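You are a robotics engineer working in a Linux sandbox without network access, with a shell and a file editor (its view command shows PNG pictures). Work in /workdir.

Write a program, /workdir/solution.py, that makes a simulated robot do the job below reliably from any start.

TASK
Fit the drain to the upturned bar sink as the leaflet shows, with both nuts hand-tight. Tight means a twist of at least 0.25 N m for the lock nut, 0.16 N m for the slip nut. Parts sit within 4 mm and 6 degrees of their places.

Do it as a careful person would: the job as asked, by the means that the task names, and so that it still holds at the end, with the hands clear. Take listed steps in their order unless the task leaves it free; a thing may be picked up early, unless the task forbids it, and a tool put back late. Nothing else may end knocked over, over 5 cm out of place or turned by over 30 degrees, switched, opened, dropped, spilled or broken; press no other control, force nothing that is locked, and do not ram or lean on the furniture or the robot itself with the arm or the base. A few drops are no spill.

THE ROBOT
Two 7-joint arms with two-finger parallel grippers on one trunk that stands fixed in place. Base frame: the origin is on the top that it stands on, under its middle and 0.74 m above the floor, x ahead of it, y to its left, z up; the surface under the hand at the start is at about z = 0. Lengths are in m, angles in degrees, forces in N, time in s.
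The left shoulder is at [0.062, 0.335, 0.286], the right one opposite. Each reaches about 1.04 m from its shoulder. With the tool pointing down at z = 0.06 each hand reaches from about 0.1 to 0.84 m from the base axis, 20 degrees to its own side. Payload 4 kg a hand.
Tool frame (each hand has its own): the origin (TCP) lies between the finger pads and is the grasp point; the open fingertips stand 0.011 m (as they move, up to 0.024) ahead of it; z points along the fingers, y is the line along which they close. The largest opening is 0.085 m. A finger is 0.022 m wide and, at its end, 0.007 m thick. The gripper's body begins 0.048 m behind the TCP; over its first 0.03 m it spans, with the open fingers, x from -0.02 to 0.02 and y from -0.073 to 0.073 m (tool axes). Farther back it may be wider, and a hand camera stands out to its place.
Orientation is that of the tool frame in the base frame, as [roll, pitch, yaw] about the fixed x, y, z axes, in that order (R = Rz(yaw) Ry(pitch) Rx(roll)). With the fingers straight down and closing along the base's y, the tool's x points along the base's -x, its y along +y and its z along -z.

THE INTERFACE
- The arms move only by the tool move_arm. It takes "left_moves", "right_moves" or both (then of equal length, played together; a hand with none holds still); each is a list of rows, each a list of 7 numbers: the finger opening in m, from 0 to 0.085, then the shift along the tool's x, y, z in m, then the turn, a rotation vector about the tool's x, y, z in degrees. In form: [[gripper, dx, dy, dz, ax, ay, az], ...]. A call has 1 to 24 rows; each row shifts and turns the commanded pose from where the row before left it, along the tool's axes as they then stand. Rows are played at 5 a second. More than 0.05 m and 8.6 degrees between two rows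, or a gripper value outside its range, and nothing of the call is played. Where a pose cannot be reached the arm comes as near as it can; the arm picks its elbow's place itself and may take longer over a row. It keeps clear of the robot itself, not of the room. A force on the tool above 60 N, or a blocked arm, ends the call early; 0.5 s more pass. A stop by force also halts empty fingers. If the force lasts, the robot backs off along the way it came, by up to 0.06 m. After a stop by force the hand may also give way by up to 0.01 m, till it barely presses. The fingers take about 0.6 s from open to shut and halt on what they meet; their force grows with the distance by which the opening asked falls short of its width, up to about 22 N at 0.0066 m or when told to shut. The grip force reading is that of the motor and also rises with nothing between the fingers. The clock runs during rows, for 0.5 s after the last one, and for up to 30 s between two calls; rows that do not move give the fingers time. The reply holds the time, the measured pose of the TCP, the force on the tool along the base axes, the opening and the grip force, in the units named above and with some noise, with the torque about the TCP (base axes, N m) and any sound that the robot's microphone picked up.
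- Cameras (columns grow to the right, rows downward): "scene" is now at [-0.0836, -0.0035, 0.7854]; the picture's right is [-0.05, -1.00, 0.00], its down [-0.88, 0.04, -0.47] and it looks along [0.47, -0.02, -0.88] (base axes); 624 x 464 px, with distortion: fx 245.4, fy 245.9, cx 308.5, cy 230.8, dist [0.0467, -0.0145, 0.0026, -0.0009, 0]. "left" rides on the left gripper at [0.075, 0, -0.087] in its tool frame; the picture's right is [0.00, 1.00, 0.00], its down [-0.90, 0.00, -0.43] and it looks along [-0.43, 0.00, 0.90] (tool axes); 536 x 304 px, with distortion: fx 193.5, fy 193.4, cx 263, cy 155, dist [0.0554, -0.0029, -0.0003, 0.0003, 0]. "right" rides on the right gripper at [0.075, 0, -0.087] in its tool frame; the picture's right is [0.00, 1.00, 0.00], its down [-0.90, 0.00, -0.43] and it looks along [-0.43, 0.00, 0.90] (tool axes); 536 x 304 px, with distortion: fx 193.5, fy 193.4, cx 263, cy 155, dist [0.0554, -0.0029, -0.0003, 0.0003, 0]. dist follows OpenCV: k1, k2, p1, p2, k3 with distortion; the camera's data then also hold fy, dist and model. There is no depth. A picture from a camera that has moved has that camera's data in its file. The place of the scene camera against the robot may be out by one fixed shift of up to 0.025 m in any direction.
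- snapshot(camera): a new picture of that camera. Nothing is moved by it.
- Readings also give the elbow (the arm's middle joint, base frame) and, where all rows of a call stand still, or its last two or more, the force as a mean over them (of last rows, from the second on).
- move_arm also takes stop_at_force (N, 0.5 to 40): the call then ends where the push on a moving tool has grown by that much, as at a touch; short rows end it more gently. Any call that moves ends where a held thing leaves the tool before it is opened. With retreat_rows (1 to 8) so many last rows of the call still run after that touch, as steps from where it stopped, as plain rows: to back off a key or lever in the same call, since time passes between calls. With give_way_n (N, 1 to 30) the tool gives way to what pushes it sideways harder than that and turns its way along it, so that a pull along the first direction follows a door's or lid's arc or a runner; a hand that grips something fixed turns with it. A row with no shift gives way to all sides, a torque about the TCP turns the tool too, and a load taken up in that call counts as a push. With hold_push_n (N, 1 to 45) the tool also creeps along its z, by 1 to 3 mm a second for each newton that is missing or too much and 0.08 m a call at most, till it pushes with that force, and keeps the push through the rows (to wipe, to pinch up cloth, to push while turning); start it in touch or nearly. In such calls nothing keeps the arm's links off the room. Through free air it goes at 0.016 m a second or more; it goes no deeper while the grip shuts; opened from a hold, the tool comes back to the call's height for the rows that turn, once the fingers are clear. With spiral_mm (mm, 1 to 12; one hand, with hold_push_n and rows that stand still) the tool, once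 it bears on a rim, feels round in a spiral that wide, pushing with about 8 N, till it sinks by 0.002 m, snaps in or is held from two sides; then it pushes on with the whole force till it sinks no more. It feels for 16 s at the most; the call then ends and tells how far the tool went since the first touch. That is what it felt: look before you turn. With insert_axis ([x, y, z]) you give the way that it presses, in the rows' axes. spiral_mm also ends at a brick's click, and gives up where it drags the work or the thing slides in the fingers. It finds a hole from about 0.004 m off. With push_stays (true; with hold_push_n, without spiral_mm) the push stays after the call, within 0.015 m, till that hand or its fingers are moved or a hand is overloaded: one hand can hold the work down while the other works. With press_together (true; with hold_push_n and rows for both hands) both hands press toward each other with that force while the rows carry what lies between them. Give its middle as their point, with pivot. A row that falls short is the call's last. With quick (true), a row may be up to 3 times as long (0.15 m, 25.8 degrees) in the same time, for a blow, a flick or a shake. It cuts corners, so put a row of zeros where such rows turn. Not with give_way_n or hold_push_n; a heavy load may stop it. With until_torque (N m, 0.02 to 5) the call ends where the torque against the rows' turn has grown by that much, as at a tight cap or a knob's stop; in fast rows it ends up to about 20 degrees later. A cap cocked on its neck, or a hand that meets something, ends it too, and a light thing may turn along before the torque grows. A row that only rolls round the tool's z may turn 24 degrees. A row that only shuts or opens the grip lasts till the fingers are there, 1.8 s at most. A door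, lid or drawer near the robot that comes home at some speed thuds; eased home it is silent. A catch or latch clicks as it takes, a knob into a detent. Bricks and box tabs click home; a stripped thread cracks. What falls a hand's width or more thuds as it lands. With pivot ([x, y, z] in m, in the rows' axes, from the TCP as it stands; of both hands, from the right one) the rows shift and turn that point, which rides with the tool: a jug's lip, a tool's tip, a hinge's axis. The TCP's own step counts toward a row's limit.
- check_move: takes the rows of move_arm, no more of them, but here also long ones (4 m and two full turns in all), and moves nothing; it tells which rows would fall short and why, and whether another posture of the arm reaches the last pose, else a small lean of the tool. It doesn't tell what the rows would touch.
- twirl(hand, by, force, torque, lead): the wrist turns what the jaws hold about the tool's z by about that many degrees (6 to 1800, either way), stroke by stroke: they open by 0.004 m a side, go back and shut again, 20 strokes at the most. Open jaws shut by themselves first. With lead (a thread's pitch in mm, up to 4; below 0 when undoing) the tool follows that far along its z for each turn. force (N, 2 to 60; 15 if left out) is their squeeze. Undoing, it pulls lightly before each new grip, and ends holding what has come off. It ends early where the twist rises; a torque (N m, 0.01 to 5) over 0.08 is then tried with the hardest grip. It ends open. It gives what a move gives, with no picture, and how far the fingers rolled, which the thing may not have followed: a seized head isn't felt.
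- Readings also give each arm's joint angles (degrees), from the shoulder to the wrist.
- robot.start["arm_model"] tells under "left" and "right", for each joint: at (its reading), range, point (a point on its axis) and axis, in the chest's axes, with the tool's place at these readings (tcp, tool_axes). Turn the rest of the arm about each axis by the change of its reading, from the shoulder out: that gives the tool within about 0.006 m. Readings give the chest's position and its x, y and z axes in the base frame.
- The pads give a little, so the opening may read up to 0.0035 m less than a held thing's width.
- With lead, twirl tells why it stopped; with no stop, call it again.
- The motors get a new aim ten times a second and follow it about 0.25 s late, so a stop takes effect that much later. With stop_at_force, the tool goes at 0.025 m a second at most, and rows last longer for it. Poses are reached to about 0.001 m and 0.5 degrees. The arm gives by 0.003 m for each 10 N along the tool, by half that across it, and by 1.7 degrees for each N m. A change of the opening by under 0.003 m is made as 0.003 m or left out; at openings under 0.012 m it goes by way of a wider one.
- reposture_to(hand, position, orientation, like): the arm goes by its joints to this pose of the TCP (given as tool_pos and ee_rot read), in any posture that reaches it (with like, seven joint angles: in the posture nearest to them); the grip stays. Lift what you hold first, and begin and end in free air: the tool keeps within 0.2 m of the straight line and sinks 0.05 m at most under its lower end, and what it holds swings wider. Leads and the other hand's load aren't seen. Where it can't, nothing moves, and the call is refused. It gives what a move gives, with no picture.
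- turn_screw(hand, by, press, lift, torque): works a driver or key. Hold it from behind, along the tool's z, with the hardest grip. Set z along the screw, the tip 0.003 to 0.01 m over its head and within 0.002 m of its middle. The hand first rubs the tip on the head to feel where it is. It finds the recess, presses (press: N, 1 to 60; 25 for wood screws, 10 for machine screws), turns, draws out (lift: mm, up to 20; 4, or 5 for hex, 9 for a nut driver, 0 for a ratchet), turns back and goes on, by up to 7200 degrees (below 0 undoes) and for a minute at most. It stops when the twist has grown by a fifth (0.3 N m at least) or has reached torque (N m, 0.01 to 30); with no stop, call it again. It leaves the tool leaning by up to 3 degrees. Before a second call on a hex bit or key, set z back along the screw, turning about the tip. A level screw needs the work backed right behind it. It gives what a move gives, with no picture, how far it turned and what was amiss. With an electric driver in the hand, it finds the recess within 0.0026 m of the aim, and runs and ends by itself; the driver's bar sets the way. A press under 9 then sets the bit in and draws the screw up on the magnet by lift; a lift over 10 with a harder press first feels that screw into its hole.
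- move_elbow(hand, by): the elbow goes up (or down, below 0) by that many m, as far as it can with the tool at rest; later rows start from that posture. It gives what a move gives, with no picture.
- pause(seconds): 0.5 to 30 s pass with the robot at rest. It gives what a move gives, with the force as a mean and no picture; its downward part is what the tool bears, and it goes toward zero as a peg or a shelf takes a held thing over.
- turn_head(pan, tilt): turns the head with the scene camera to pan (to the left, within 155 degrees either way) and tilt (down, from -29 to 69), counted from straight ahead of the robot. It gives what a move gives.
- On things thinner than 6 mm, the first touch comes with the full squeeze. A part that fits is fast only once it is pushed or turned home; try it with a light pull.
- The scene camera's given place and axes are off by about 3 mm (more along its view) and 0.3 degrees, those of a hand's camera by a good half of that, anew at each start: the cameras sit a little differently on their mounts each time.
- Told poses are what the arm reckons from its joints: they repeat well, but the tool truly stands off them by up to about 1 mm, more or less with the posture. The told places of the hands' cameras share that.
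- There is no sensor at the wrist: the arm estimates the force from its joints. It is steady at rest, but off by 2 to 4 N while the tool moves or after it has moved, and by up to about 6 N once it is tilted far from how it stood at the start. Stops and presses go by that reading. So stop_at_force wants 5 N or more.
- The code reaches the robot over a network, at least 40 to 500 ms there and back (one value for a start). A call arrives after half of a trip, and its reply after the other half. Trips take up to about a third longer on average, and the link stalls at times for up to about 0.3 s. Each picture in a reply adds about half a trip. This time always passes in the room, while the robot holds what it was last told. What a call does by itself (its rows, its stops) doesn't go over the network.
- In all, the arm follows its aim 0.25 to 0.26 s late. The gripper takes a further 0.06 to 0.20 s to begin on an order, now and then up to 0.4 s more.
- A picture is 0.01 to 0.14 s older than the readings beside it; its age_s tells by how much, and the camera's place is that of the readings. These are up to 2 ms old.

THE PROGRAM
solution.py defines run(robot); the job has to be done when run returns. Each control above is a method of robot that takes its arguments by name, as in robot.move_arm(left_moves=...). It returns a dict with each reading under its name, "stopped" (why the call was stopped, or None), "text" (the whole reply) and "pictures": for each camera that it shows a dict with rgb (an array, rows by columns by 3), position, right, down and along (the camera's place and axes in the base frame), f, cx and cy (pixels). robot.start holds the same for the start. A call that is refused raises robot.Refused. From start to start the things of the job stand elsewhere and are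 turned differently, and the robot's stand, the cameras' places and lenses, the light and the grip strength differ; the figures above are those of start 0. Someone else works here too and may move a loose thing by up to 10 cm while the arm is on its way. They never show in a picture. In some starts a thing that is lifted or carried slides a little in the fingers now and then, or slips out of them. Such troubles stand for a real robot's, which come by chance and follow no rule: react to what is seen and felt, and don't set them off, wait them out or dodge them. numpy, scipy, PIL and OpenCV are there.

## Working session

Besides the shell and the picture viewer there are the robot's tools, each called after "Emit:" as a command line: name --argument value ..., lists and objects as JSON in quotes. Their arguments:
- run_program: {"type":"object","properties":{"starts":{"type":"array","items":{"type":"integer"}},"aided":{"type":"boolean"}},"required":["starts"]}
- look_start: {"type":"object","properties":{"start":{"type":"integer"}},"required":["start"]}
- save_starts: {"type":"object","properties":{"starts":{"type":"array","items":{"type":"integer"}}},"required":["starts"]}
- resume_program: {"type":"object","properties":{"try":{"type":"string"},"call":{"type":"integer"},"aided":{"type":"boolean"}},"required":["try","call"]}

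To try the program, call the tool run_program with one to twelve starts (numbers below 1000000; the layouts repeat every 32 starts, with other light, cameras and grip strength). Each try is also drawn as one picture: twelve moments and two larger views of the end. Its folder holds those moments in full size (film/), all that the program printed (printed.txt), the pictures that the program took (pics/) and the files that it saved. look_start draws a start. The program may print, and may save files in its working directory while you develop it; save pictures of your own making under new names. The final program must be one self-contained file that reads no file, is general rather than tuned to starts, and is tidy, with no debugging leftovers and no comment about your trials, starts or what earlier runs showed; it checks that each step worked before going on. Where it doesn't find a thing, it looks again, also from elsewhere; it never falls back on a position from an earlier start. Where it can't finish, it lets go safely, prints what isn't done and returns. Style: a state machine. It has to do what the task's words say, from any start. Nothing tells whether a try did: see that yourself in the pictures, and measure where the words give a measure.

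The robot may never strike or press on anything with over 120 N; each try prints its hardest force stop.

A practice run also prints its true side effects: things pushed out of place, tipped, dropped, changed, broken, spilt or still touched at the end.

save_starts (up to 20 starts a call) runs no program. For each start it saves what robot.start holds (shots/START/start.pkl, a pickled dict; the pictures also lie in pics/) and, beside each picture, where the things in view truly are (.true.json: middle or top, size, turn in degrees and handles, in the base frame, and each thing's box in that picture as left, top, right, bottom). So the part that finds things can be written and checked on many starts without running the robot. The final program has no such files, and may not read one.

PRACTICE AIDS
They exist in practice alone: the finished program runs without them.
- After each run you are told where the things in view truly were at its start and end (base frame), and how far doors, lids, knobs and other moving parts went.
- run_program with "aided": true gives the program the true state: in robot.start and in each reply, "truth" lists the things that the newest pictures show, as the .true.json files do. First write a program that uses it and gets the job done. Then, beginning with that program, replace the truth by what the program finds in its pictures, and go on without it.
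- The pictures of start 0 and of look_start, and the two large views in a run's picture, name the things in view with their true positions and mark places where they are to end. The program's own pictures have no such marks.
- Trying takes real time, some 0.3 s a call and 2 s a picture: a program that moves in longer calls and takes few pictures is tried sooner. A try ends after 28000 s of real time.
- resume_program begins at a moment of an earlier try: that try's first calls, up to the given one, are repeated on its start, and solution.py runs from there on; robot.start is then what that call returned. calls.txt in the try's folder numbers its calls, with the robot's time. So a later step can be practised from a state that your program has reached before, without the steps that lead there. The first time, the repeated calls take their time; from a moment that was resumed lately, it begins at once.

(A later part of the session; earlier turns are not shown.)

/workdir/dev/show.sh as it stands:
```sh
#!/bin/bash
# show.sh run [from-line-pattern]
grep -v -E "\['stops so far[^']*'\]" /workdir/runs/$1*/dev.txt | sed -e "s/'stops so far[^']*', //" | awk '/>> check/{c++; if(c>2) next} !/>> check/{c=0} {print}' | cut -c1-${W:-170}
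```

```bash
cd /workdir; ls; ls runs | tail -10; W=170 dev/show.sh 044_start7 | head -300
```

```text
dev
pics
runs
shots
solution.py
src
start0
040_start30
040_start31
041_start29
042_start29
043_start0
043_start1
043_start2
043_start7
044_start7
045_start1
== survey [lock shell] call 0 t=324
    1 locate_sink True [285.3, -226.8] yaw 135.0 err [-4.7, 6.2]
    6 right travel [ 0.415 -0.535  0.38 ] yaw -30 lean 0 q [-18, 13, 16, 78, -3, 89, 4]
    7 best_match lock shell e1 0.35 at [474.8, 11.7, 0.0] tilt 0 err [23.8, 11.7, 0.0] (true tilt 180)
    7 best_match lock shell e1 0.28 at [51.6, -332.8, -0.0] tilt 0 err [-399.4, -332.8, -0.0] (true tilt 180)
== find [lock shell] call 7 t=335
    8 best_match lock shell e1 0.30 at [-215.8, 318.1, 0.0] tilt 0 err [-666.8, 318.1, 0.0] (true tilt 180)
    10 best_match lock shell e2 0.90 at [451.3, 10.1, 42.0] tilt 180 err [0.3, 10.1, -0.0] (true tilt 180)
     >> check 0, 11, 12, 13, 14, 15 (row 2: the arm would meet the robot's body; short by 0.012 m and 1.0 degrees; another posture of the arm reaches the last pose)
     >> check 3, 14, 15, 16, 17, 18 (row 2: the arm would meet the robot's body; short by 0.011 m and 0.0 degrees; another posture of the arm reaches the last pose)
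    14 best_match lock shell e2 0.53 at [314.0, -508.0, 47.9] tilt 126 err [-153.9, -509.1, 14.6] (true tilt 180)
    18 right travel [ 0.301 -0.25   0.257] yaw -55 lean 0 q [10, -4, -7, 120, 0, 64, -73]
    19 locate_sink True [289.9, -234.1] yaw 134.9 err [-0.1, -1.1]
    22 right travel [ 0.291 -0.234  0.26 ] yaw 25 lean 12 q [22, -14, 0, 129, -1, 53, 4]
    23 locate_sink True [289.3, -234.5] yaw 134.9 err [-0.7, -1.5]
    26 right travel [ 0.282 -0.207  0.257] yaw 105 lean 0 q [34, -4, 6, 120, 0, 64, 76]
    27 locate_sink True [289.1, -235.3] yaw 134.7 err [-0.9, -2.3]
    27 calibrate 3 views [0.3, -0.6, 1.2] [0.02 0.02 0.01] sink [289.8, -234.6]
    33 right travel [ 0.237 -0.529  0.238] yaw -165 lean 0 q [-46, -1, 3, 121, 0, 60, -116]
    34 best_match lock shell e3 0.57 at [262.9, -352.6, 174.9] tilt 126 err [-204.6, -348.2, 141.6] (true tilt 180)
    37 right travel [ 0.265 -0.685  0.38 ] yaw -60 lean 0 q [-59, 13, 2, 78, -1, 89, 1]
    39 best_match lock shell e2 0.69 at [484.9, -969.4, 47.6] tilt 126 err [19.1, -977.8, 14.3] (true tilt 180)
    43 right travel [ 0.478 -0.943  0.249] yaw -75 lean 25 q [-47, 47, 12, 51, 0, 59, -21]
    44 best_match lock shell e3 0.53 at [537.8, -811.9, 47.8] tilt 126 err [90.0, -828.6, 14.5] (true tilt 180)
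    50 right travel [ 0.315 -0.278  0.302] yaw -60 lean 0 q [0, -5, -10, 112, -1, 73, -70]
    51 locate_sink True [290.1, -234.6] yaw 134.8 err [0.1, -1.6]
    51 best_match lock shell e3 0.63 at [179.1, -172.2, 174.9] tilt 126 err [-277.4, -188.3, 141.6] (true tilt 180)
    54 right travel [ 0.229 -0.172  0.35 ] yaw -0 lean 0 q [16, -11, -20, 108, -4, 83, -36]
    55 best_match lock shell W e3 0.65 at [52.9, -289.0, 70.7] tilt 84 err [-389.4, -308.0, 51.9] (true tilt 180)
== fetch [lock shell] call 55 t=447
== pick [lock shell] call 55 t=447
Setback: neither hand can get to where it is needed.
== recover [lock shell] call 55 t=447
== check [lock shell] call 57 t=456
    60 right travel [ 0.333 -0.235  0.237] yaw 0 lean -12 q [7, 11, -10, 109, -1, 71, -17]
    61 locate_sink True [289.7, -234.5] yaw 134.8 err [-0.3, -1.5]
    61 fit_seated lock shell None true [0.451, 0.0, 0.021] [0.0, 0.042] tilt 180 yaw 159.0
    61 best_match lock shell e3 0.52 at [300.6, -192.1, 200.9] tilt 40 err [-159.9, -182.4, 195.9] (true tilt 180)
The lock shell is not in its place.
== find [lock shell] call 61 t=460
    64 right travel [ 0.171 -0.357  0.355] yaw -30 lean 0 q [-11, -28, 2, 117, 1, 91, -18]
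    65 best_match lock shell e3 0.66 at [230.2, -186.0, 176.1] tilt 124 err [-208.5, -198.5, 143.4] (true tilt 180)
    69 right travel [ 0.273 -0.161  0.351] yaw 30 lean 0 q [33, -5, -5, 103, 0, 82, -8]
    70 best_match lock shell W e3 0.00 ([0.451, 0.0, 0.021], 180)
    76 right travel [ 0.265 -0.685  0.38 ] yaw -60 lean 0 q [-57, 13, 4, 78, -1, 89, 1]
    77 best_match lock shell e1 0.25 at [525.5, -626.8, 0.0] tilt 0 err [74.5, -626.8, 0.0] (true tilt 180)
    79 best_match lock shell e2 0.89 at [455.3, 9.5, 42.0] tilt 180 err [4.3, 9.5, -0.0] (true tilt 180)
    84 right travel [ 0.491 -0.026  0.175] yaw -45 lean 0 q [27, 37, -14, 80, 9, 64, -87]
    85 best_match lock shell e3 0.81 at [450.4, -1.1, 42.0] tilt 180 err [-0.6, -1.1, 0.0] (true tilt 180)
== fetch [lock shell] call 85 t=526
== pick [lock shell] call 85 t=526
    89 right travel [ 0.535 -0.05   0.091] yaw -60 lean -62 q [-4, 68, -16, 67, -40, 81, -47]
    90 again 0.38 at [447.3, 1.8, 42.0] tilt 180 err [-3.7, 1.8, 0.0] (true tilt 180)
    90 best_match lock shell W e3 0.34 at [447.1, 1.7, 42.0] tilt 180 err [-3.9, 1.7, 0.0] (true tilt 180)
== find [lock shell] call 90 t=538
    93 right travel [ 0.486 -0.036  0.175] yaw -45 lean 0 q [38, 35, 5, 83, -3, 62, -77]
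    94 best_match lock shell e3 0.82 at [450.6, -1.3, 42.0] tilt 180 err [-0.4, -1.3, 0.0] (true tilt 180)
== fetch [lock shell] call 94 t=549
== pick [lock shell] call 94 t=549
    98 right travel [0.358 0.032 0.091] yaw 10 lean 62 q [64, 56, -28, 130, 108, 85, -175]
    99 again 0.71 at [452.8, -2.1, 42.0] tilt 180 err [1.8, -2.1, -0.0] (true tilt 180)
    99 best_match lock shell W e3 0.69 at [452.7, -2.1, 42.0] tilt 180 err [1.7, -2.1, -0.0] (true tilt 180)
    102 right feel_toward False left [0.2, -0.8, -0.0] F [-0.4, 0.2, -0.2]
    105 again 0.87 at [451.9, -1.8, 42.0] tilt 180 err [0.9, -1.8, 0.0] (true tilt 180)
    106 right grasp opening 0.0089 force 23.1 held [-4.2, 48.5, 23.5] slant -118
== set_aside [lock shell] call 108 t=583
     >> 110 move_arm ['stopped in row 4 (right hand): the held thing left the tool; the commanded pose is now the measured one']
Setback: the lock shell slipped out of the jaws.
== recover [lock shell] call 110 t=586
== find [lock shell] call 111 t=587
    115 right travel [ 0.424 -0.002  0.179] yaw 0 lean 25 q [40, 26, -20, 108, 46, 44, -90]
    116 best_match lock shell e3 0.85 at [438.0, 63.0, 42.0] tilt 180
== fetch [lock shell] call 116 t=593
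== pick [lock shell] call 116 t=593
    119 right travel [0.342 0.079 0.091] yaw 20 lean 62 q [72, 53, -18, 130, 115, 76, -176]
    120 again 0.80 at [437.2, 63.1, 44.1] tilt 179
    120 best_match lock shell W e3 0.78 at [437.1, 63.1, 44.0] tilt 179
    123 right feel_toward False left [0.6, -0.2, 0.1] F [-1.2, -2.6, 3.2]
    125 again 0.81 at [439.0, 63.1, 42.0] tilt 179
    126 right grasp opening 0.0092 force 22.3 held [-3.5, 48.5, 23.4] slant -118
Setback: the lock shell slipped out of the jaws.
== recover [lock shell] call 128 t=621
== find [lock shell] call 131 t=624
    135 right travel [0.408 0.063 0.179] yaw 0 lean 25 q [55, 29, -8, 99, 38, 46, -88]
    136 best_match lock shell e3 0.83 at [423.9, 71.1, 42.0] tilt 180 err [0.9, -1.9, 0.0] (true tilt 180)
== fetch [lock shell] call 136 t=630
== pick [lock shell] call 136 t=630
    141 right travel [ 0.458 -0.021  0.091] yaw -40 lean -62 q [6, 69, -14, 64, -34, 90, -42]
    142 again 0.34 at [421.3, 74.8, 42.0] tilt 180 err [-1.7, 1.8, 0.0] (true tilt 180)
    142 best_match lock shell W e3 0.39 at [362.8, 5.6, 11.0] tilt 12 err [-62.7, -63.8, 10.6] (true tilt 180)
== find [lock shell] call 142 t=644
    145 right travel [0.467 0.046 0.175] yaw -30 lean 0 q [45, 39, 4, 75, -3, 66, -70]
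    146 best_match lock shell e3 0.79 at [423.2, 72.0, 42.0] tilt 180 err [0.2, -1.0, -0.0] (true tilt 180)
== fetch [lock shell] call 146 t=656
== pick [lock shell] call 146 t=656
    149 right travel [0.498 0.009 0.091] yaw -70 lean -62 q [-1, 61, -17, 86, -53, 62, -41]
    150 again 0.40 at [420.2, 75.4, 42.0] tilt 180 err [-2.8, 2.4, 0.0] (true tilt 180)
    150 best_match lock shell W e3 0.37 at [420.3, 75.3, 42.0] tilt 180 err [-2.7, 2.3, 0.0] (true tilt 180)
== find [lock shell] call 150 t=665
    153 right travel [0.467 0.047 0.175] yaw -30 lean 0 q [45, 40, 4, 74, -3, 67, -70]
    154 best_match lock shell e3 0.32 at [330.5, -19.5, 47.7] tilt 124 err [-80.1, -104.9, 15.1] (true tilt 180)
    160 right travel [ 0.265 -0.685  0.38 ] yaw -60 lean 0 q [-51, 13, 12, 78, -3, 89, 3]
    161 best_match lock shell e1 0.30 at [58.9, -334.1, 0.0] tilt 0 err [-364.1, -407.1, 0.0] (true tilt 180)
    163 best_match lock shell e2 0.68 at [-291.3, 279.1, 47.9] tilt 126 err [-700.9, 195.5, 14.6] (true tilt 180)
    171 left travel [ 0.307 -0.212  0.256] yaw -128 lean 25 q [56, 36, 6, 71, -29, 70, 86]
    172 locate_sink True [290.5, -233.5] yaw 135.0 err [0.5, -0.5]
    176 left travel [ 0.28  -0.207  0.256] yaw -68 lean 25 q [74, 23, 10, 92, -7, 40, 6]
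    177 locate_sink True [289.7, -234.5] yaw 135.0 err [-0.3, -1.5]
    181 left travel [ 0.261 -0.231  0.256] yaw -8 lean 25 q [90, 36, 15, 71, 16, 66, -77]
    182 locate_sink True [290.0, -235.3] yaw 134.8 err [0.0, -2.3]
    182 calibrate 3 views [-0.8, -0.8, -0.6] [-0.05 -0.01  0.  ] sink [290.7, -234.6]
    189 left travel [-0.195  0.183  0.355] yaw -45 lean 0 q [140, -2, -9, 100, 0, 82, -104]
    190 best_match lock shell e3 0.57 at [-166.3, 298.1, 49.1] tilt 121 err [-576.2, 212.9, 17.1] (true tilt 180)
    192 best_match lock shell e2 0.54 at [511.1, -601.6, 47.9] tilt 126 err [99.3, -661.8, 14.6] (true tilt 180)
    195 right travel [ 0.568 -0.545  0.238] yaw 45 lean 0 q [-31, 37, -14, 68, 9, 76, 62]
    196 best_match lock shell e3 0.59 at [562.5, -384.8, 47.9] tilt 126 err [151.7, -469.7, 14.6] (true tilt 180)
    200 right travel [ 0.265 -0.685  0.38 ] yaw -60 lean 0 q [-51, 13, 12, 78, -3, 89, 3]
    202 best_match lock shell e2 0.61 at [576.5, -348.7, 47.9] tilt 126 err [140.8, -433.0, 14.6] (true tilt 180)
    207 right travel [ 0.601 -0.392  0.175] yaw -60 lean 0 q [-8, 38, -3, 77, 2, 65, -54]
    208 best_match lock shell e3 0.46 at [448.7, -276.5, 65.8] tilt 64 err [37.1, -364.6, 53.9] (true tilt 180)
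    212 right travel [ 0.316 -0.278  0.302] yaw -60 lean 0 q [2, -5, -8, 112, -1, 73, -70]
    213 locate_sink True [290.3, -234.4] yaw 134.8 err [0.3, -1.4]
    213 best_match lock shell e3 0.61 at [347.7, -181.8, 174.9] tilt 126 err [-87.5, -266.5, 141.6] (true tilt 180)
    216 right travel [ 0.398 -0.182  0.35 ] yaw 0 lean 0 q [10, 8, -16, 90, 2, 82, -26]
    217 best_match lock shell W e3 0.00 ([0.423, 0.073, 0.021], 180)
    220 right travel [0.422 0.118 0.179] yaw 15 lean 25 q [52, 33, -13, 93, 38, 44, -72]
    221 best_match lock shell e3 0.32 at [399.6, 27.7, 47.1] tilt 126 err [-8.3, -37.6, 13.7] (true tilt 180)
    225 right travel [ 0.468 -0.045  0.181] yaw 15 lean 10 q [30, 27, -10, 97, 12, 48, -31]
    226 best_match lock shell e3 0.33 at [386.8, 98.8, 47.8] tilt 126 err [-40.4, 9.3, 14.5] (true tilt 180)
    230 left travel [-0.23  0.04  0.38] yaw -135 lean 0 q [130, 13, -6, 78, 2, 89, -1]
    233 right travel [0.293 0.13  0.181] yaw 15 lean 10 q [62, 31, -9, 90, 16, 54, -63]
    234 best_match lock shell e3 0.44 at [467.4, 34.6, 47.8] tilt 126 err [40.5, -21.9, 14.5] (true tilt 180)
    237 right travel [ 0.323 -0.037  0.175] yaw 15 lean 0 q [39, 21, -12, 108, 6, 52, -39]
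    238 best_match lock shell e3 0.50 at [152.3, 9.9, 51.0] tilt 75 err [-289.6, -70.4, 35.3] (true tilt 180)
    241 right travel [ 0.597 -0.05   0.179] yaw 0 lean 25 q [37, 33, 4, 91, 20, 36, -48]
    242 best_match lock shell e3 0.25 at [792.2, -77.9, 45.1] tilt 118 err [386.3, -143.5, 14.3] (true tilt 180)
     >> check 005 m and 0.0 degrees; no clear posture reaches the last pose from here; it does with the tool turned by [12.0, 7.0, 6.0] degrees about the base axes)
     >> check 006 m and 0.0 degrees; no clear posture reaches the last pose from here; it does with the tool turned by [12.0, 7.0, 6.0] degrees about the base axes)
    250 right travel [0.255 0.28  0.179] yaw 45 lean 25 q [72, 38, -12, 82, 32, 43, -55]
    251 best_match lock shell e3 0.27 at [354.7, 85.9, 48.7] tilt 129 err [-57.4, 25.1, 14.5] (true tilt 180)
    258 right travel [ 0.5   -0.225  0.175] yaw 0 lean 0 q [18, 27, 7, 97, -4, 56, -10]
    259 best_match lock shell e3 0.45 at [451.8, -252.0, 151.5] tilt 28 err [19.0, -324.6, 149.1] (true tilt 180)
    263 right travel [0.15  0.125 0.175] yaw 0 lean 0 q [79, 28, 0, 95, 0, 57, -79]
    264 best_match lock shell e3 0.40 at [68.7, 312.8, 46.7] tilt 64 err [-355.0, 221.0, 34.9] (true tilt 180)
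    267 right travel [ 0.15  -0.05   0.175] yaw 0 lean 0 q [72, 9, 0, 125, 0, 46, -72]
    268 best_match lock shell e3 0.38 at [43.7, 17.3, 47.1] tilt 126 err [-364.2, -48.1, 13.7] (true tilt 180)
    272 right travel [ 0.675 -0.225  0.175] yaw 0 lean 0 q [13, 49, 8, 56, -6, 76, -6]
    273 best_match lock shell e3 0.42 at [499.0, -306.3, 48.0] tilt 122 err [88.7, -391.7, 15.8] (true tilt 180)
    279 right travel [0.196 0.204 0.355] yaw -45 lean 0 q [74, 34, -3, 50, 2, 96, -121]
    280 best_match lock shell e3 0.58 at [-20.0, 442.8, 47.6] tilt 126 err [-426.3, 373.1, 14.3] (true tilt 180)
    286 right travel [ 0.265 -0.685  0.38 ] yaw -60 lean 0 q [-57, 13, 4, 78, -1, 89, 1]
    293 left travel [ 0.114 -0.2    0.179] yaw -120 lean 25 q [71, 27, -3, 103, -29, 36, 67]
    294 best_match lock shell e3 0.54 at [174.7, -236.8, 180.1] tilt 81 err [-263.8, -323.5, 162.4] (true tilt 180)
    300 left travel [-0.005  0.089  0.38 ] yaw -105 lean 0 q [99, -9, -5, 101, -1, 88, 2]
    304 right travel [ 0.5   -0.4    0.175] yaw 0 lean 0 q [-21, 28, -16, 98, 9, 56, 1]
    305 best_match lock shell e3 0.61 at [279.8, -484.6, 48.9] tilt 128 err [-137.7, -573.2, 14.8] (true tilt 180)
== fetch [lock shell] call 305 t=1108
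== pick [lock shell] call 305 t=1108
     >> 308 move_arm ['stopped in row 12 (right hand): the force on the tool passed its limit at 61 N (the readings are from after th']
Setback: the right arm was stopped: stopped in row 12 (right hand): the force on the tool passed its limit at 61 N (the readings are from after the stop); the commanded p
== recover [lock shell] call 308 t=1126
== find [lock shell] call 309 t=1127
    313 right travel [ 0.244 -0.52   0.175] yaw -135 lean 0 q [-42, 5, 5, 129, -1, 46, -88]
    314 best_match lock shell e3 0.52 at [324.9, -529.5, 44.9] tilt 129 err [-112.6, -594.9, 10.6] (true tilt 180)
    317 right travel [ 0.265 -0.685  0.38 ] yaw -60 lean 0 q [-55, 13, 7, 78, -2, 89, 2]
    318 best_match lock shell e1 0.33 at [58.2, 12.0, 0.0] tilt 0 err [-364.8, -61.0, 0.0] (true tilt 180)
    320 best_match lock shell e2 0.90 at [425.7, 84.4, 42.0] tilt 180 err [2.7, 11.4, 0.0] (true tilt 180)
    325 right travel [0.461 0.049 0.175] yaw -45 lean 0 q [37, 40, -11, 75, 7, 66, -94]
    326 best_match lock shell e3 0.32 at [373.3, 92.3, 49.1] tilt 126 err [-33.4, 24.0, 15.7] (true tilt 180)
    335 right travel [-0.23 -0.04  0.38] yaw 135 lean 0 q [130, 13, -6, 78, 2, 89, -1]
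    340 left travel [0.23 0.33 0.38] yaw 0 lean 0 q [20, -21, 11, 109, 4, 92, -9]
    342 best_match lock shell e2 0.55 at [780.3, -683.9, 47.9] tilt 126 err [344.0, -767.4, 14.6] (true tilt 180)
    344 best_match lock shell e2 0.58 at [-144.6, 334.1, 47.1] tilt 126 err [-553.8, 251.2, 13.7] (true tilt 180)
    355 right travel [ 0.265 -0.685  0.38 ] yaw -60 lean 0 q [-57, 13, 4, 78, -1, 89, 1]
    363 left travel [-0.104  0.265  0.238] yaw -60 lean 0 q [136, -14, -16, 131, -4, 62, -90]
    364 best_match lock shell e3 0.66 at [-120.8, 325.8, 48.3] tilt 119 err [-530.5, 240.3, 17.0] (true tilt 180)
== fetch [lock shell] call 364 t=1265
== pick [lock shell] call 364 t=1265
    368 left travel [-0.164  0.286  0.141] yaw -47 lean -2 q [156, 9, -9, 134, -4, 41, -115]
    369 again 0.35 at [-123.0, 326.1, 48.2] tilt 119 err [-533.1, 240.1, 16.9] (true tilt 180)
    369 best_match lock shell W e3 0.34 at [-157.1, 286.2, 47.9] tilt 126 err [-568.0, 201.3, 14.6] (true tilt 180)
== find [lock shell] call 369 t=1277
    372 left travel [-0.108  0.277  0.175] yaw -75 lean 0 q [148, -7, -13, 141, -2, 46, -84]
    373 best_match lock shell e3 0.51 at [-133.6, 302.0, 53.7] tilt 120 err [-543.4, 216.5, 22.3] (true tilt 180)
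    381 left travel [0.415 0.125 0.38 ] yaw -30 lean 0 q [41, 13, 14, 78, -3, 89, 4]
    382 best_match lock shell e1 0.29 at [52.1, -332.6, -0.0] tilt 0 err [-370.9, -405.6, -0.0] (true tilt 180)
    384 best_match lock shell e2 0.77 at [421.7, 76.8, 42.0] tilt 180 err [-1.3, 3.8, 0.0] (true tilt 180)
    387 right travel [ 0.265 -0.685  0.38 ] yaw -60 lean 0 q [-57, 13, 4, 78, -1, 89, 1]
    390 left travel [0.438 0.067 0.181] yaw -30 lean 10 q [44, 22, 12, 106, -6, 43, 1]
    391 best_match lock shell e3 0.25 at [609.5, 113.2, 47.6] tilt 123 err [192.0, 23.5, 15.0] (true tilt 180)
    394 left travel [0.415 0.125 0.38 ] yaw -30 lean 0 q [40, 13, 13, 78, -3, 89, 3]
    396 best_match lock shell e2 0.64 at [-422.9, 19.0, 47.1] tilt 126 err [-837.0, -39.5, 13.8] (true tilt 180)
     >> check 2, 13, 14, 15, 16, 17 (row 8: the arm would meet the robot's body; short by 0.012 m and 0.0 degrees; another posture of the arm reaches the last pose)
    406 left travel [-0.366 -0.038  0.238] yaw -45 lean 0 q [133, 38, -12, 65, 8, 77, -99]
    407 best_match lock shell e3 0.46 at [-273.8, 152.6, 47.9] tilt 126 err [-684.4, 68.0, 14.6] (true tilt 180)
     >> check 9, 10, 11, 12, 13, 14 (row 8: the arm would meet the robot's body; short by 0.019 m and 1.0 degrees; another posture of the arm reaches the last pose)
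    417 left travel [0.415 0.125 0.38 ] yaw -30 lean 0 q [41, 13, 15, 78, -3, 89, 4]
    419 best_match lock shell e2 0.51 at [41.1, 337.3, 47.6] tilt 126 err [-398.0, 258.8, 14.3] (true tilt 180)
    422 right travel [ 0.265 -0.685  0.38 ] yaw -60 lean 0 q [-57, 13, 4, 78, -1, 89, 1]
    430 left travel [0.092 0.389 0.373] yaw 45 lean 10 q [-85, -42, 2, 117, -5, 98, 40]
    431 best_match lock shell e3 0.48 at [61.2, 332.2, 47.9] tilt 126 err [-350.5, 271.9, 14.6] (true tilt 180)
    442 left travel [ 0.263 -0.227  0.306] yaw -15 lean 25 q [75, 32, -12, 69, 31, 73, -78]
    443 locate_sink True [290.9, -234.2] yaw 134.9 err [0.9, -1.2]
    443 best_match lock shell e3 0.58 at [370.5, -201.3, 174.9] tilt 126 err [-64.2, -286.6, 141.6] (true tilt 180)
    451 left travel [-0.075  0.272  0.179] yaw 90 lean 25 q [129, 5, 4, 136, -16, 61, 156]
    452 best_match lock shell e3 0.41 at [-5.8, 457.7, 47.9] tilt 126 err [-416.7, 372.8, 14.6] (true tilt 180)
     >> check : row 12, 13, 14, 15 (row 12: the arm would meet the robot's body; short by 0.006 m and 8.0 degrees; another posture of the arm reaches the last pose)
     >> check , 7, 8, 9, 10, 11, 12 (row 5: the arm would meet the robot's body; short by 0.011 m and 1.0 degrees; another posture of the arm reaches the last pose)
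    457 left travel [-0.093  0.13   0.181] yaw 165 lean 10 q [122, 2, 8, 133, -15, 44, 91]
    458 best_match lock shell e3 0.40 at [43.2, 312.6, 47.1] tilt 126 err [-395.0, 247.0, 13.7] (true tilt 180)
     >> check l short: row 4, 5, 6 (row 4: the arm would meet the robot's body; short by 0.042 m and 10.0 degrees; another posture of the arm reaches the last pose)
     >> check uld fall short: row 6 (row 6: the arm would meet the robot's body; short by 0.009 m and 3.0 degrees; another posture of the arm reaches the last pose)
    464 left travel [-0.173  0.097  0.38 ] yaw -135 lean 0 q [129, 2, -6, 91, 0, 87, 0]
    469 right travel [0.196 0.204 0.355] yaw -45 lean 0 q [68, 35, -18, 50, 10, 96, -126]
    470 best_match lock shell e3 0.61 at [-18.8, 444.2, 47.6] tilt 126 err [-425.4, 375.7, 14.3] (true tilt 180)
== fetch [lock shell] call 470 t=1532
== pick [lock shell] call 470 t=1532
Setback: neither hand can get to where it is needed.
== recover [lock shell] call 470 t=1532
== find [lock shell] call 471 t=1540
    476 right travel [ 0.265 -0.685  0.38 ] yaw -60 lean 0 q [-55, 13, 7, 78, -2, 89, 2]
     >> check d fall short: row 17 (row 17: the arm would meet the robot's body; short by 0.017 m and 0.0 degrees; another posture of the arm reaches the last pose)
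     >> check , 18, 19, 20, 21, 22 (row 2: the arm would meet the robot's body; short by 0.078 m and 10.0 degrees; another posture of the arm reaches the last pose)
    490 left travel [-0.     0.477  0.248] yaw 60 lean 10 q [-110, -23, 13, 135, -4, 63, 64]
    491 best_match lock shell e3 0.58 at [55.1, 339.7, 43.3] tilt 128 err [-355.6, 277.7, 9.3] (true tilt 180)
    503 left travel [-0.23  0.04  0.38] yaw -135 lean 0 q [129, 14, -8, 78, 2, 89, -1]
    504 best_match lock shell e1 0.25 at [484.5, 40.3, -0.0] tilt 0 err [61.5, -32.7, -0.0] (true tilt 180)
    506 best_match lock shell e2 0.85 at [420.8, 77.4, 42.0] tilt 180 err [-2.2, 4.4, 0.0] (true tilt 180)
    515 left travel [0.396 0.034 0.175] yaw -120 lean 0 q [47, 26, 9, 98, -5, 56, 83]
    516 best_match lock shell e3 0.38 at [639.6, 34.4, 68.8] tilt 73 err [202.2, -52.7, 53.8] (true tilt 180)
    525 left travel [-0.23  0.04  0.38] yaw -135 lean 0 q [132, 13, -4, 78, 1, 89, -1]
    527 best_match lock shell e2 0.69 at [46.1, -317.3, 47.1] tilt 126 err [-370.4, -374.6, 13.8] (true tilt 180)
    531 right travel [ 0.081 -0.449  0.355] yaw -75 lean 0 q [-60, -28, 8, 117, 4, 91, -7]
    532 best_match lock shell e3 0.59 at [264.2, -266.0, 179.6] tilt 78 err [-174.7, -352.0, 163.0] (true tilt 180)
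    536 right travel [ 0.265 -0.685  0.38 ] yaw -60 lean 0 q [-54, 13, 9, 78, -2, 89, 2]
    538 best_match lock shell e2 0.41 at [428.4, 17.4, 47.9] tilt 126 err [-6.7, -43.6, 14.6] (true tilt 180)
    543 right travel [ 0.464 -0.018  0.175] yaw -45 lean 0 q [30, 35, -12, 84, 8, 62, -89]
    544 best_match lock shell e3 0.38 at [392.8, 164.9, 47.9] tilt 126 err [-13.2, 92.6, 14.6] (true tilt 180)
    547 right travel [ 0.326 -0.27   0.302] yaw -45 lean 0 q [3, -3, -9, 111, 0, 72, -57]
    548 locate_sink True [290.2, -234.6] yaw 134.8 err [0.2, -1.6]
    548 best_match lock shell e3 0.69 at [148.0, -207.5, 174.9] tilt 126 err [-279.4, -296.9, 141.6] (true tilt 180)
    551 right travel [ 0.196 -0.195  0.35 ] yaw 15 lean 0 q [19, -17, -16, 112, -5, 85, -20]
    552 best_match lock shell W e3 0.00 ([0.423, 0.073, 0.021], 180)
    557 right travel [ 0.265 -0.685  0.38 ] yaw -60 lean 0 q [-53, 13, 9, 78, -2, 89, 2]
    566 left travel [0.084 0.466 0.181] yaw -150 lean 10 q [-54, -7, 12, 141, 9, 54, -150]
    567 best_match lock shell e3 0.29 at [62.2, 333.5, 47.9] tilt 126 err [-361.0, 277.5, 14.6] (true tilt 180)
    576 left travel [-0.088  0.252  0.175] yaw -105 lean 0 q [132, -8, -17, 142, -3, 46, -42]
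    577 best_match lock shell e3 0.48 at [48.2, 320.1, 47.9] tilt 126 err [-386.6, 259.3, 14.6] (true tilt 180)
    582 left travel [0.169 0.26  0.238] yaw -30 lean 0 q [48, -23, 9, 136, 4, 66, -11]
    583 best_match lock shell e3 0.46 at [71.9, 325.3, 47.6] tilt 126 err [-334.7, 256.6, 14.3] (true tilt 180)
    589 left travel [-0.032  0.1    0.175] yaw -30 lean 0 q [108, 4, -4, 131, 0, 45, -82]
    590 best_match lock shell e3 0.45 at [-218.9, 213.8, 50.3] tilt 37 err [-650.8, 149.9, 46.0] (true tilt 180)
    595 left travel [0.275 0.25  0.175] yaw -90 lean 0 q [58, 0, 39, 135, 0, 45, 70]
    596 best_match lock shell e3 0.39 at [77.1, 320.9, 47.1] tilt 126 err [-331.4, 256.7, 13.7] (true tilt 180)
    599 left travel [0.1   0.075 0.175] yaw -90 lean 0 q [88, 5, 8, 130, -1, 45, 11]
    600 best_match lock shell e3 0.44 at [69.7, 287.5, 68.3] tilt 69 err [-368.0, 201.5, 54.8] (true tilt 180)
    607 left travel [-0.25   0.106  0.181] yaw -90 lean 10 q [138, 17, -16, 114, 19, 47, -76]
    608 best_match lock shell e3 0.40 at [-167.7, 269.8, 47.9] tilt 126 err [-579.1, 184.4, 14.6] (true tilt 180)
    616 left travel [0.275 0.106 0.181] yaw -90 lean 10 q [60, 6, 24, 128, -16, 41, 66]
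    617 best_match lock shell e3 0.38 at [116.8, -13.0, 47.1] tilt 55 err [-299.1, -101.6, 38.2] (true tilt 180)
    622 left travel [-0.088 -0.098  0.175] yaw -105 lean 0 q [104, 28, -7, 97, 4, 56, -8]
    623 best_match lock shell e3 0.50 at [-68.2, 65.7, 62.7] tilt 66 err [-494.3, -26.2, 50.2] (true tilt 180)
    627 left travel [ 0.12  -0.03   0.179] yaw -135 lean 25 q [58, 14, -2, 125, -38, 41, 103]
    628 best_match lock shell e3 0.39 at [192.3, -174.9, 175.9] tilt 126 err [-245.6, -256.0, 142.5] (true tilt 180)
    636 left travel [-0.25  -0.022  0.179] yaw -90 lean 25 q [137, 22, -10, 112, 40, 39, -86]
    637 best_match lock shell e3 0.39 at [-28.5, 20.3, 66.2] tilt 70 err [-471.1, -53.8, 52.5] (true tilt 180)
    646 left travel [0.45  0.075 0.175] yaw -90 lean 0 q [35, 29, 3, 94, -1, 57, 58]
    647 best_match lock shell e3 0.28 at [554.6, 156.9, 47.1] tilt 126 err [138.8, 68.5, 13.8] (true tilt 180)
    650 right travel [ 0.265 -0.685  0.38 ] yaw -60 lean 0 q [-53, 13, 9, 78, -2, 89, 2]
    654 left travel [ 0.323 -0.037  0.175] yaw 15 lean 0 q [59, 27, 7, 97, -4, 56, -66]
    655 best_match lock shell e3 0.51 at [152.8, 10.6, 50.3] tilt 73 err [-288.7, -70.4, 35.3] (true tilt 180)
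    660 left travel [-0.095 -0.205  0.179] yaw -45 lean 25 q [88, 50, -60, 86, 68, 80, -115]
    661 best_match lock shell e3 0.52 at [44.0, -330.4, 47.6] tilt 126 err [-362.1, -405.7, 14.3] (true tilt 180)
    671 left travel [ 0.114 -0.2    0.179] yaw -120 lean 25 q [64, 28, -13, 102, -20, 34, 60]
    672 best_match lock shell e3 0.56 at [174.3, -237.1, 180.1] tilt 81 err [-264.3, -323.7, 162.4] (true tilt 180)
    675 left travel [ 0.441 -0.066  0.181] yaw -120 lean 10 q [39, 37, -3, 79, -9, 62, 83]
    676 best_match lock shell e3 0.55 at [450.7, 117.0, 47.1] tilt 126 err [12.1, 37.4, 13.7] (true tilt 180)
     >> check , 13, 14, 15, 16, 17 (row 12: the arm would meet the robot's body; short by 0.025 m and 0.0 degrees; another posture of the arm reaches the last pose)
     >> check , 13, 14, 15, 16, 17 (row 12: the arm would meet the robot's body; short by 0.042 m and 1.0 degrees; another posture of the arm reaches the last pose)
    682 right travel [ 0.265 -0.685  0.38 ] yaw -60 lean 0 q [-53, 13, 9, 78, -2, 89, 2]
    686 left travel [ 0.597 -0.05   0.179] yaw 0 lean 25 q [57, 42, 26, 77, -2, 44, -39]
    687 best_match lock shell e3 0.23 at [764.9, -36.0, 47.6] tilt 126 err [325.4, -104.9, 14.3] (true tilt 180)
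    691 left travel [0.277 0.205 0.38 ] yaw -30 lean 0 q [48, -10, 15, 101, 3, 88, -4]
    695 right travel [ 0.5   -0.225  0.175] yaw 0 lean 0 q [2, 28, -17, 96, 10, 57, -22]
    696 best_match lock shell e3 0.47 at [449.2, -252.1, 151.5] tilt 28 err [16.6, -324.2, 149.1] (true tilt 180)
    700 right travel [ 0.265 -0.685  0.38 ] yaw -60 lean 0 q [-52, 13, 11, 78, -3, 89, 3]
    703 right travel [ 0.169 -0.44   0.238] yaw -30 lean 0 q [-44, -18, 1, 134, 0, 64, 15]
    704 best_match lock shell e3 0.52 at [278.9, -345.6, 174.9] tilt 126 err [-129.2, -426.8, 141.6] (true tilt 180)
   ## NEAR 705 right find {'drain leaflet': (np.float64(0.018), [0.25, -0.443, 0.175])}
   ## NEAR 706 right find {'drain leaflet': (np.float64(0.018), [0.25, -0.443, 0.175])}
    707 right travel [ 0.25  -0.443  0.175] yaw -120 lean 0 q [-50, 0, -19, 135, 0, 45, -89]
    708 best_match lock shell e3 0.57 at [297.1, -369.3, 174.9] tilt 126 err [-140.4, -433.3, 141.6] (true tilt 180)
    714 right travel [ 0.638 -0.273  0.175] yaw -75 lean 0 q [2, 43, -8, 67, 6, 70, -84]
    715 best_match lock shell e3 0.36 at [551.4, -397.5, 47.1] tilt 126 err [142.5, -480.0, 13.7] (true tilt 180)
    719 right travel [ 0.5   -0.4    0.175] yaw 0 lean 0 q [-17, 27, -12, 98, 7, 56, 3]
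    720 best_match lock shell e3 0.43 at [295.0, -478.6, 47.1] tilt 126 err [-120.8, -567.0, 13.8] (true tilt 180)
    724 right travel [ 0.148 -0.562  0.175] yaw 15 lean 0 q [-57, 3, 13, 132, -1, 46, 86]
    725 best_match lock shell e3 0.36 at [-88.6, -538.8, 47.8] tilt 126 err [-506.6, -595.6, 14.5] (true tilt 180)
    730 right travel [ 0.775 -0.239  0.179] yaw 30 lean 25 q [-2, 48, -10, 64, -4, 46, 29]
    731 best_match lock shell e3 0.28 at [986.8, -254.3, 47.8] tilt 126 err [560.3, -310.7, 14.5] (true tilt 180)
```

```bash
cd /workdir; wc -l src/*; cat dev/show.sh; cat dev/ev.sh; cat dev/build.sh
```

```text
  129 src/a_geom.py
  206 src/b_things.py
  243 src/c_vision.py
  148 src/d_room.py
  353 src/e_arm.py
  236 src/f_eyes.py
  664 src/g_job.py
 1979 total
#!/bin/bash
# show.sh run [from-line-pattern]
grep -v -E "\['stops so far[^']*'\]" /workdir/runs/$1*/dev.txt | sed -e "s/'stops so far[^']*', //" | awk '/>> check/{c++; if(c>2) next} !/>> check/{c=0} {print}' | cut -c1-${W:-170}
#!/bin/bash
# ev.sh run : the notable events of a run
for d in /workdir/runs/$1*; do echo "--- $(basename $d)"; f=$d/dev.txt; [ -f $f ] || f=$d/printed.txt
sed -e "s/'stops so far[^']*', //" $f | grep -E "Setback|not in its|nowhere|does not|DROP|NEAR|Traceback|Error|limit|blocked|heard|fell short|feel_toward True left \[[^]]*, -?[0-9]{2,}\.[0-9]\]|Not done|== (set_aside|press_ring)" | grep -v "heard: thud', 'stopped" | cut -c1-${W:-140} | head -${N:-30}; done
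#!/bin/bash
# build.sh final | dev [extra files]
cd /workdir
if [ "$1" = final ]; then cat src/[a-z]_*.py > solution.py; else shift; cat src/[a-z]_*.py dev/z_dev.py "$@" > solution.py; fi
python3 -c "import ast;ast.parse(open('solution.py').read())" && wc -l solution.py
```

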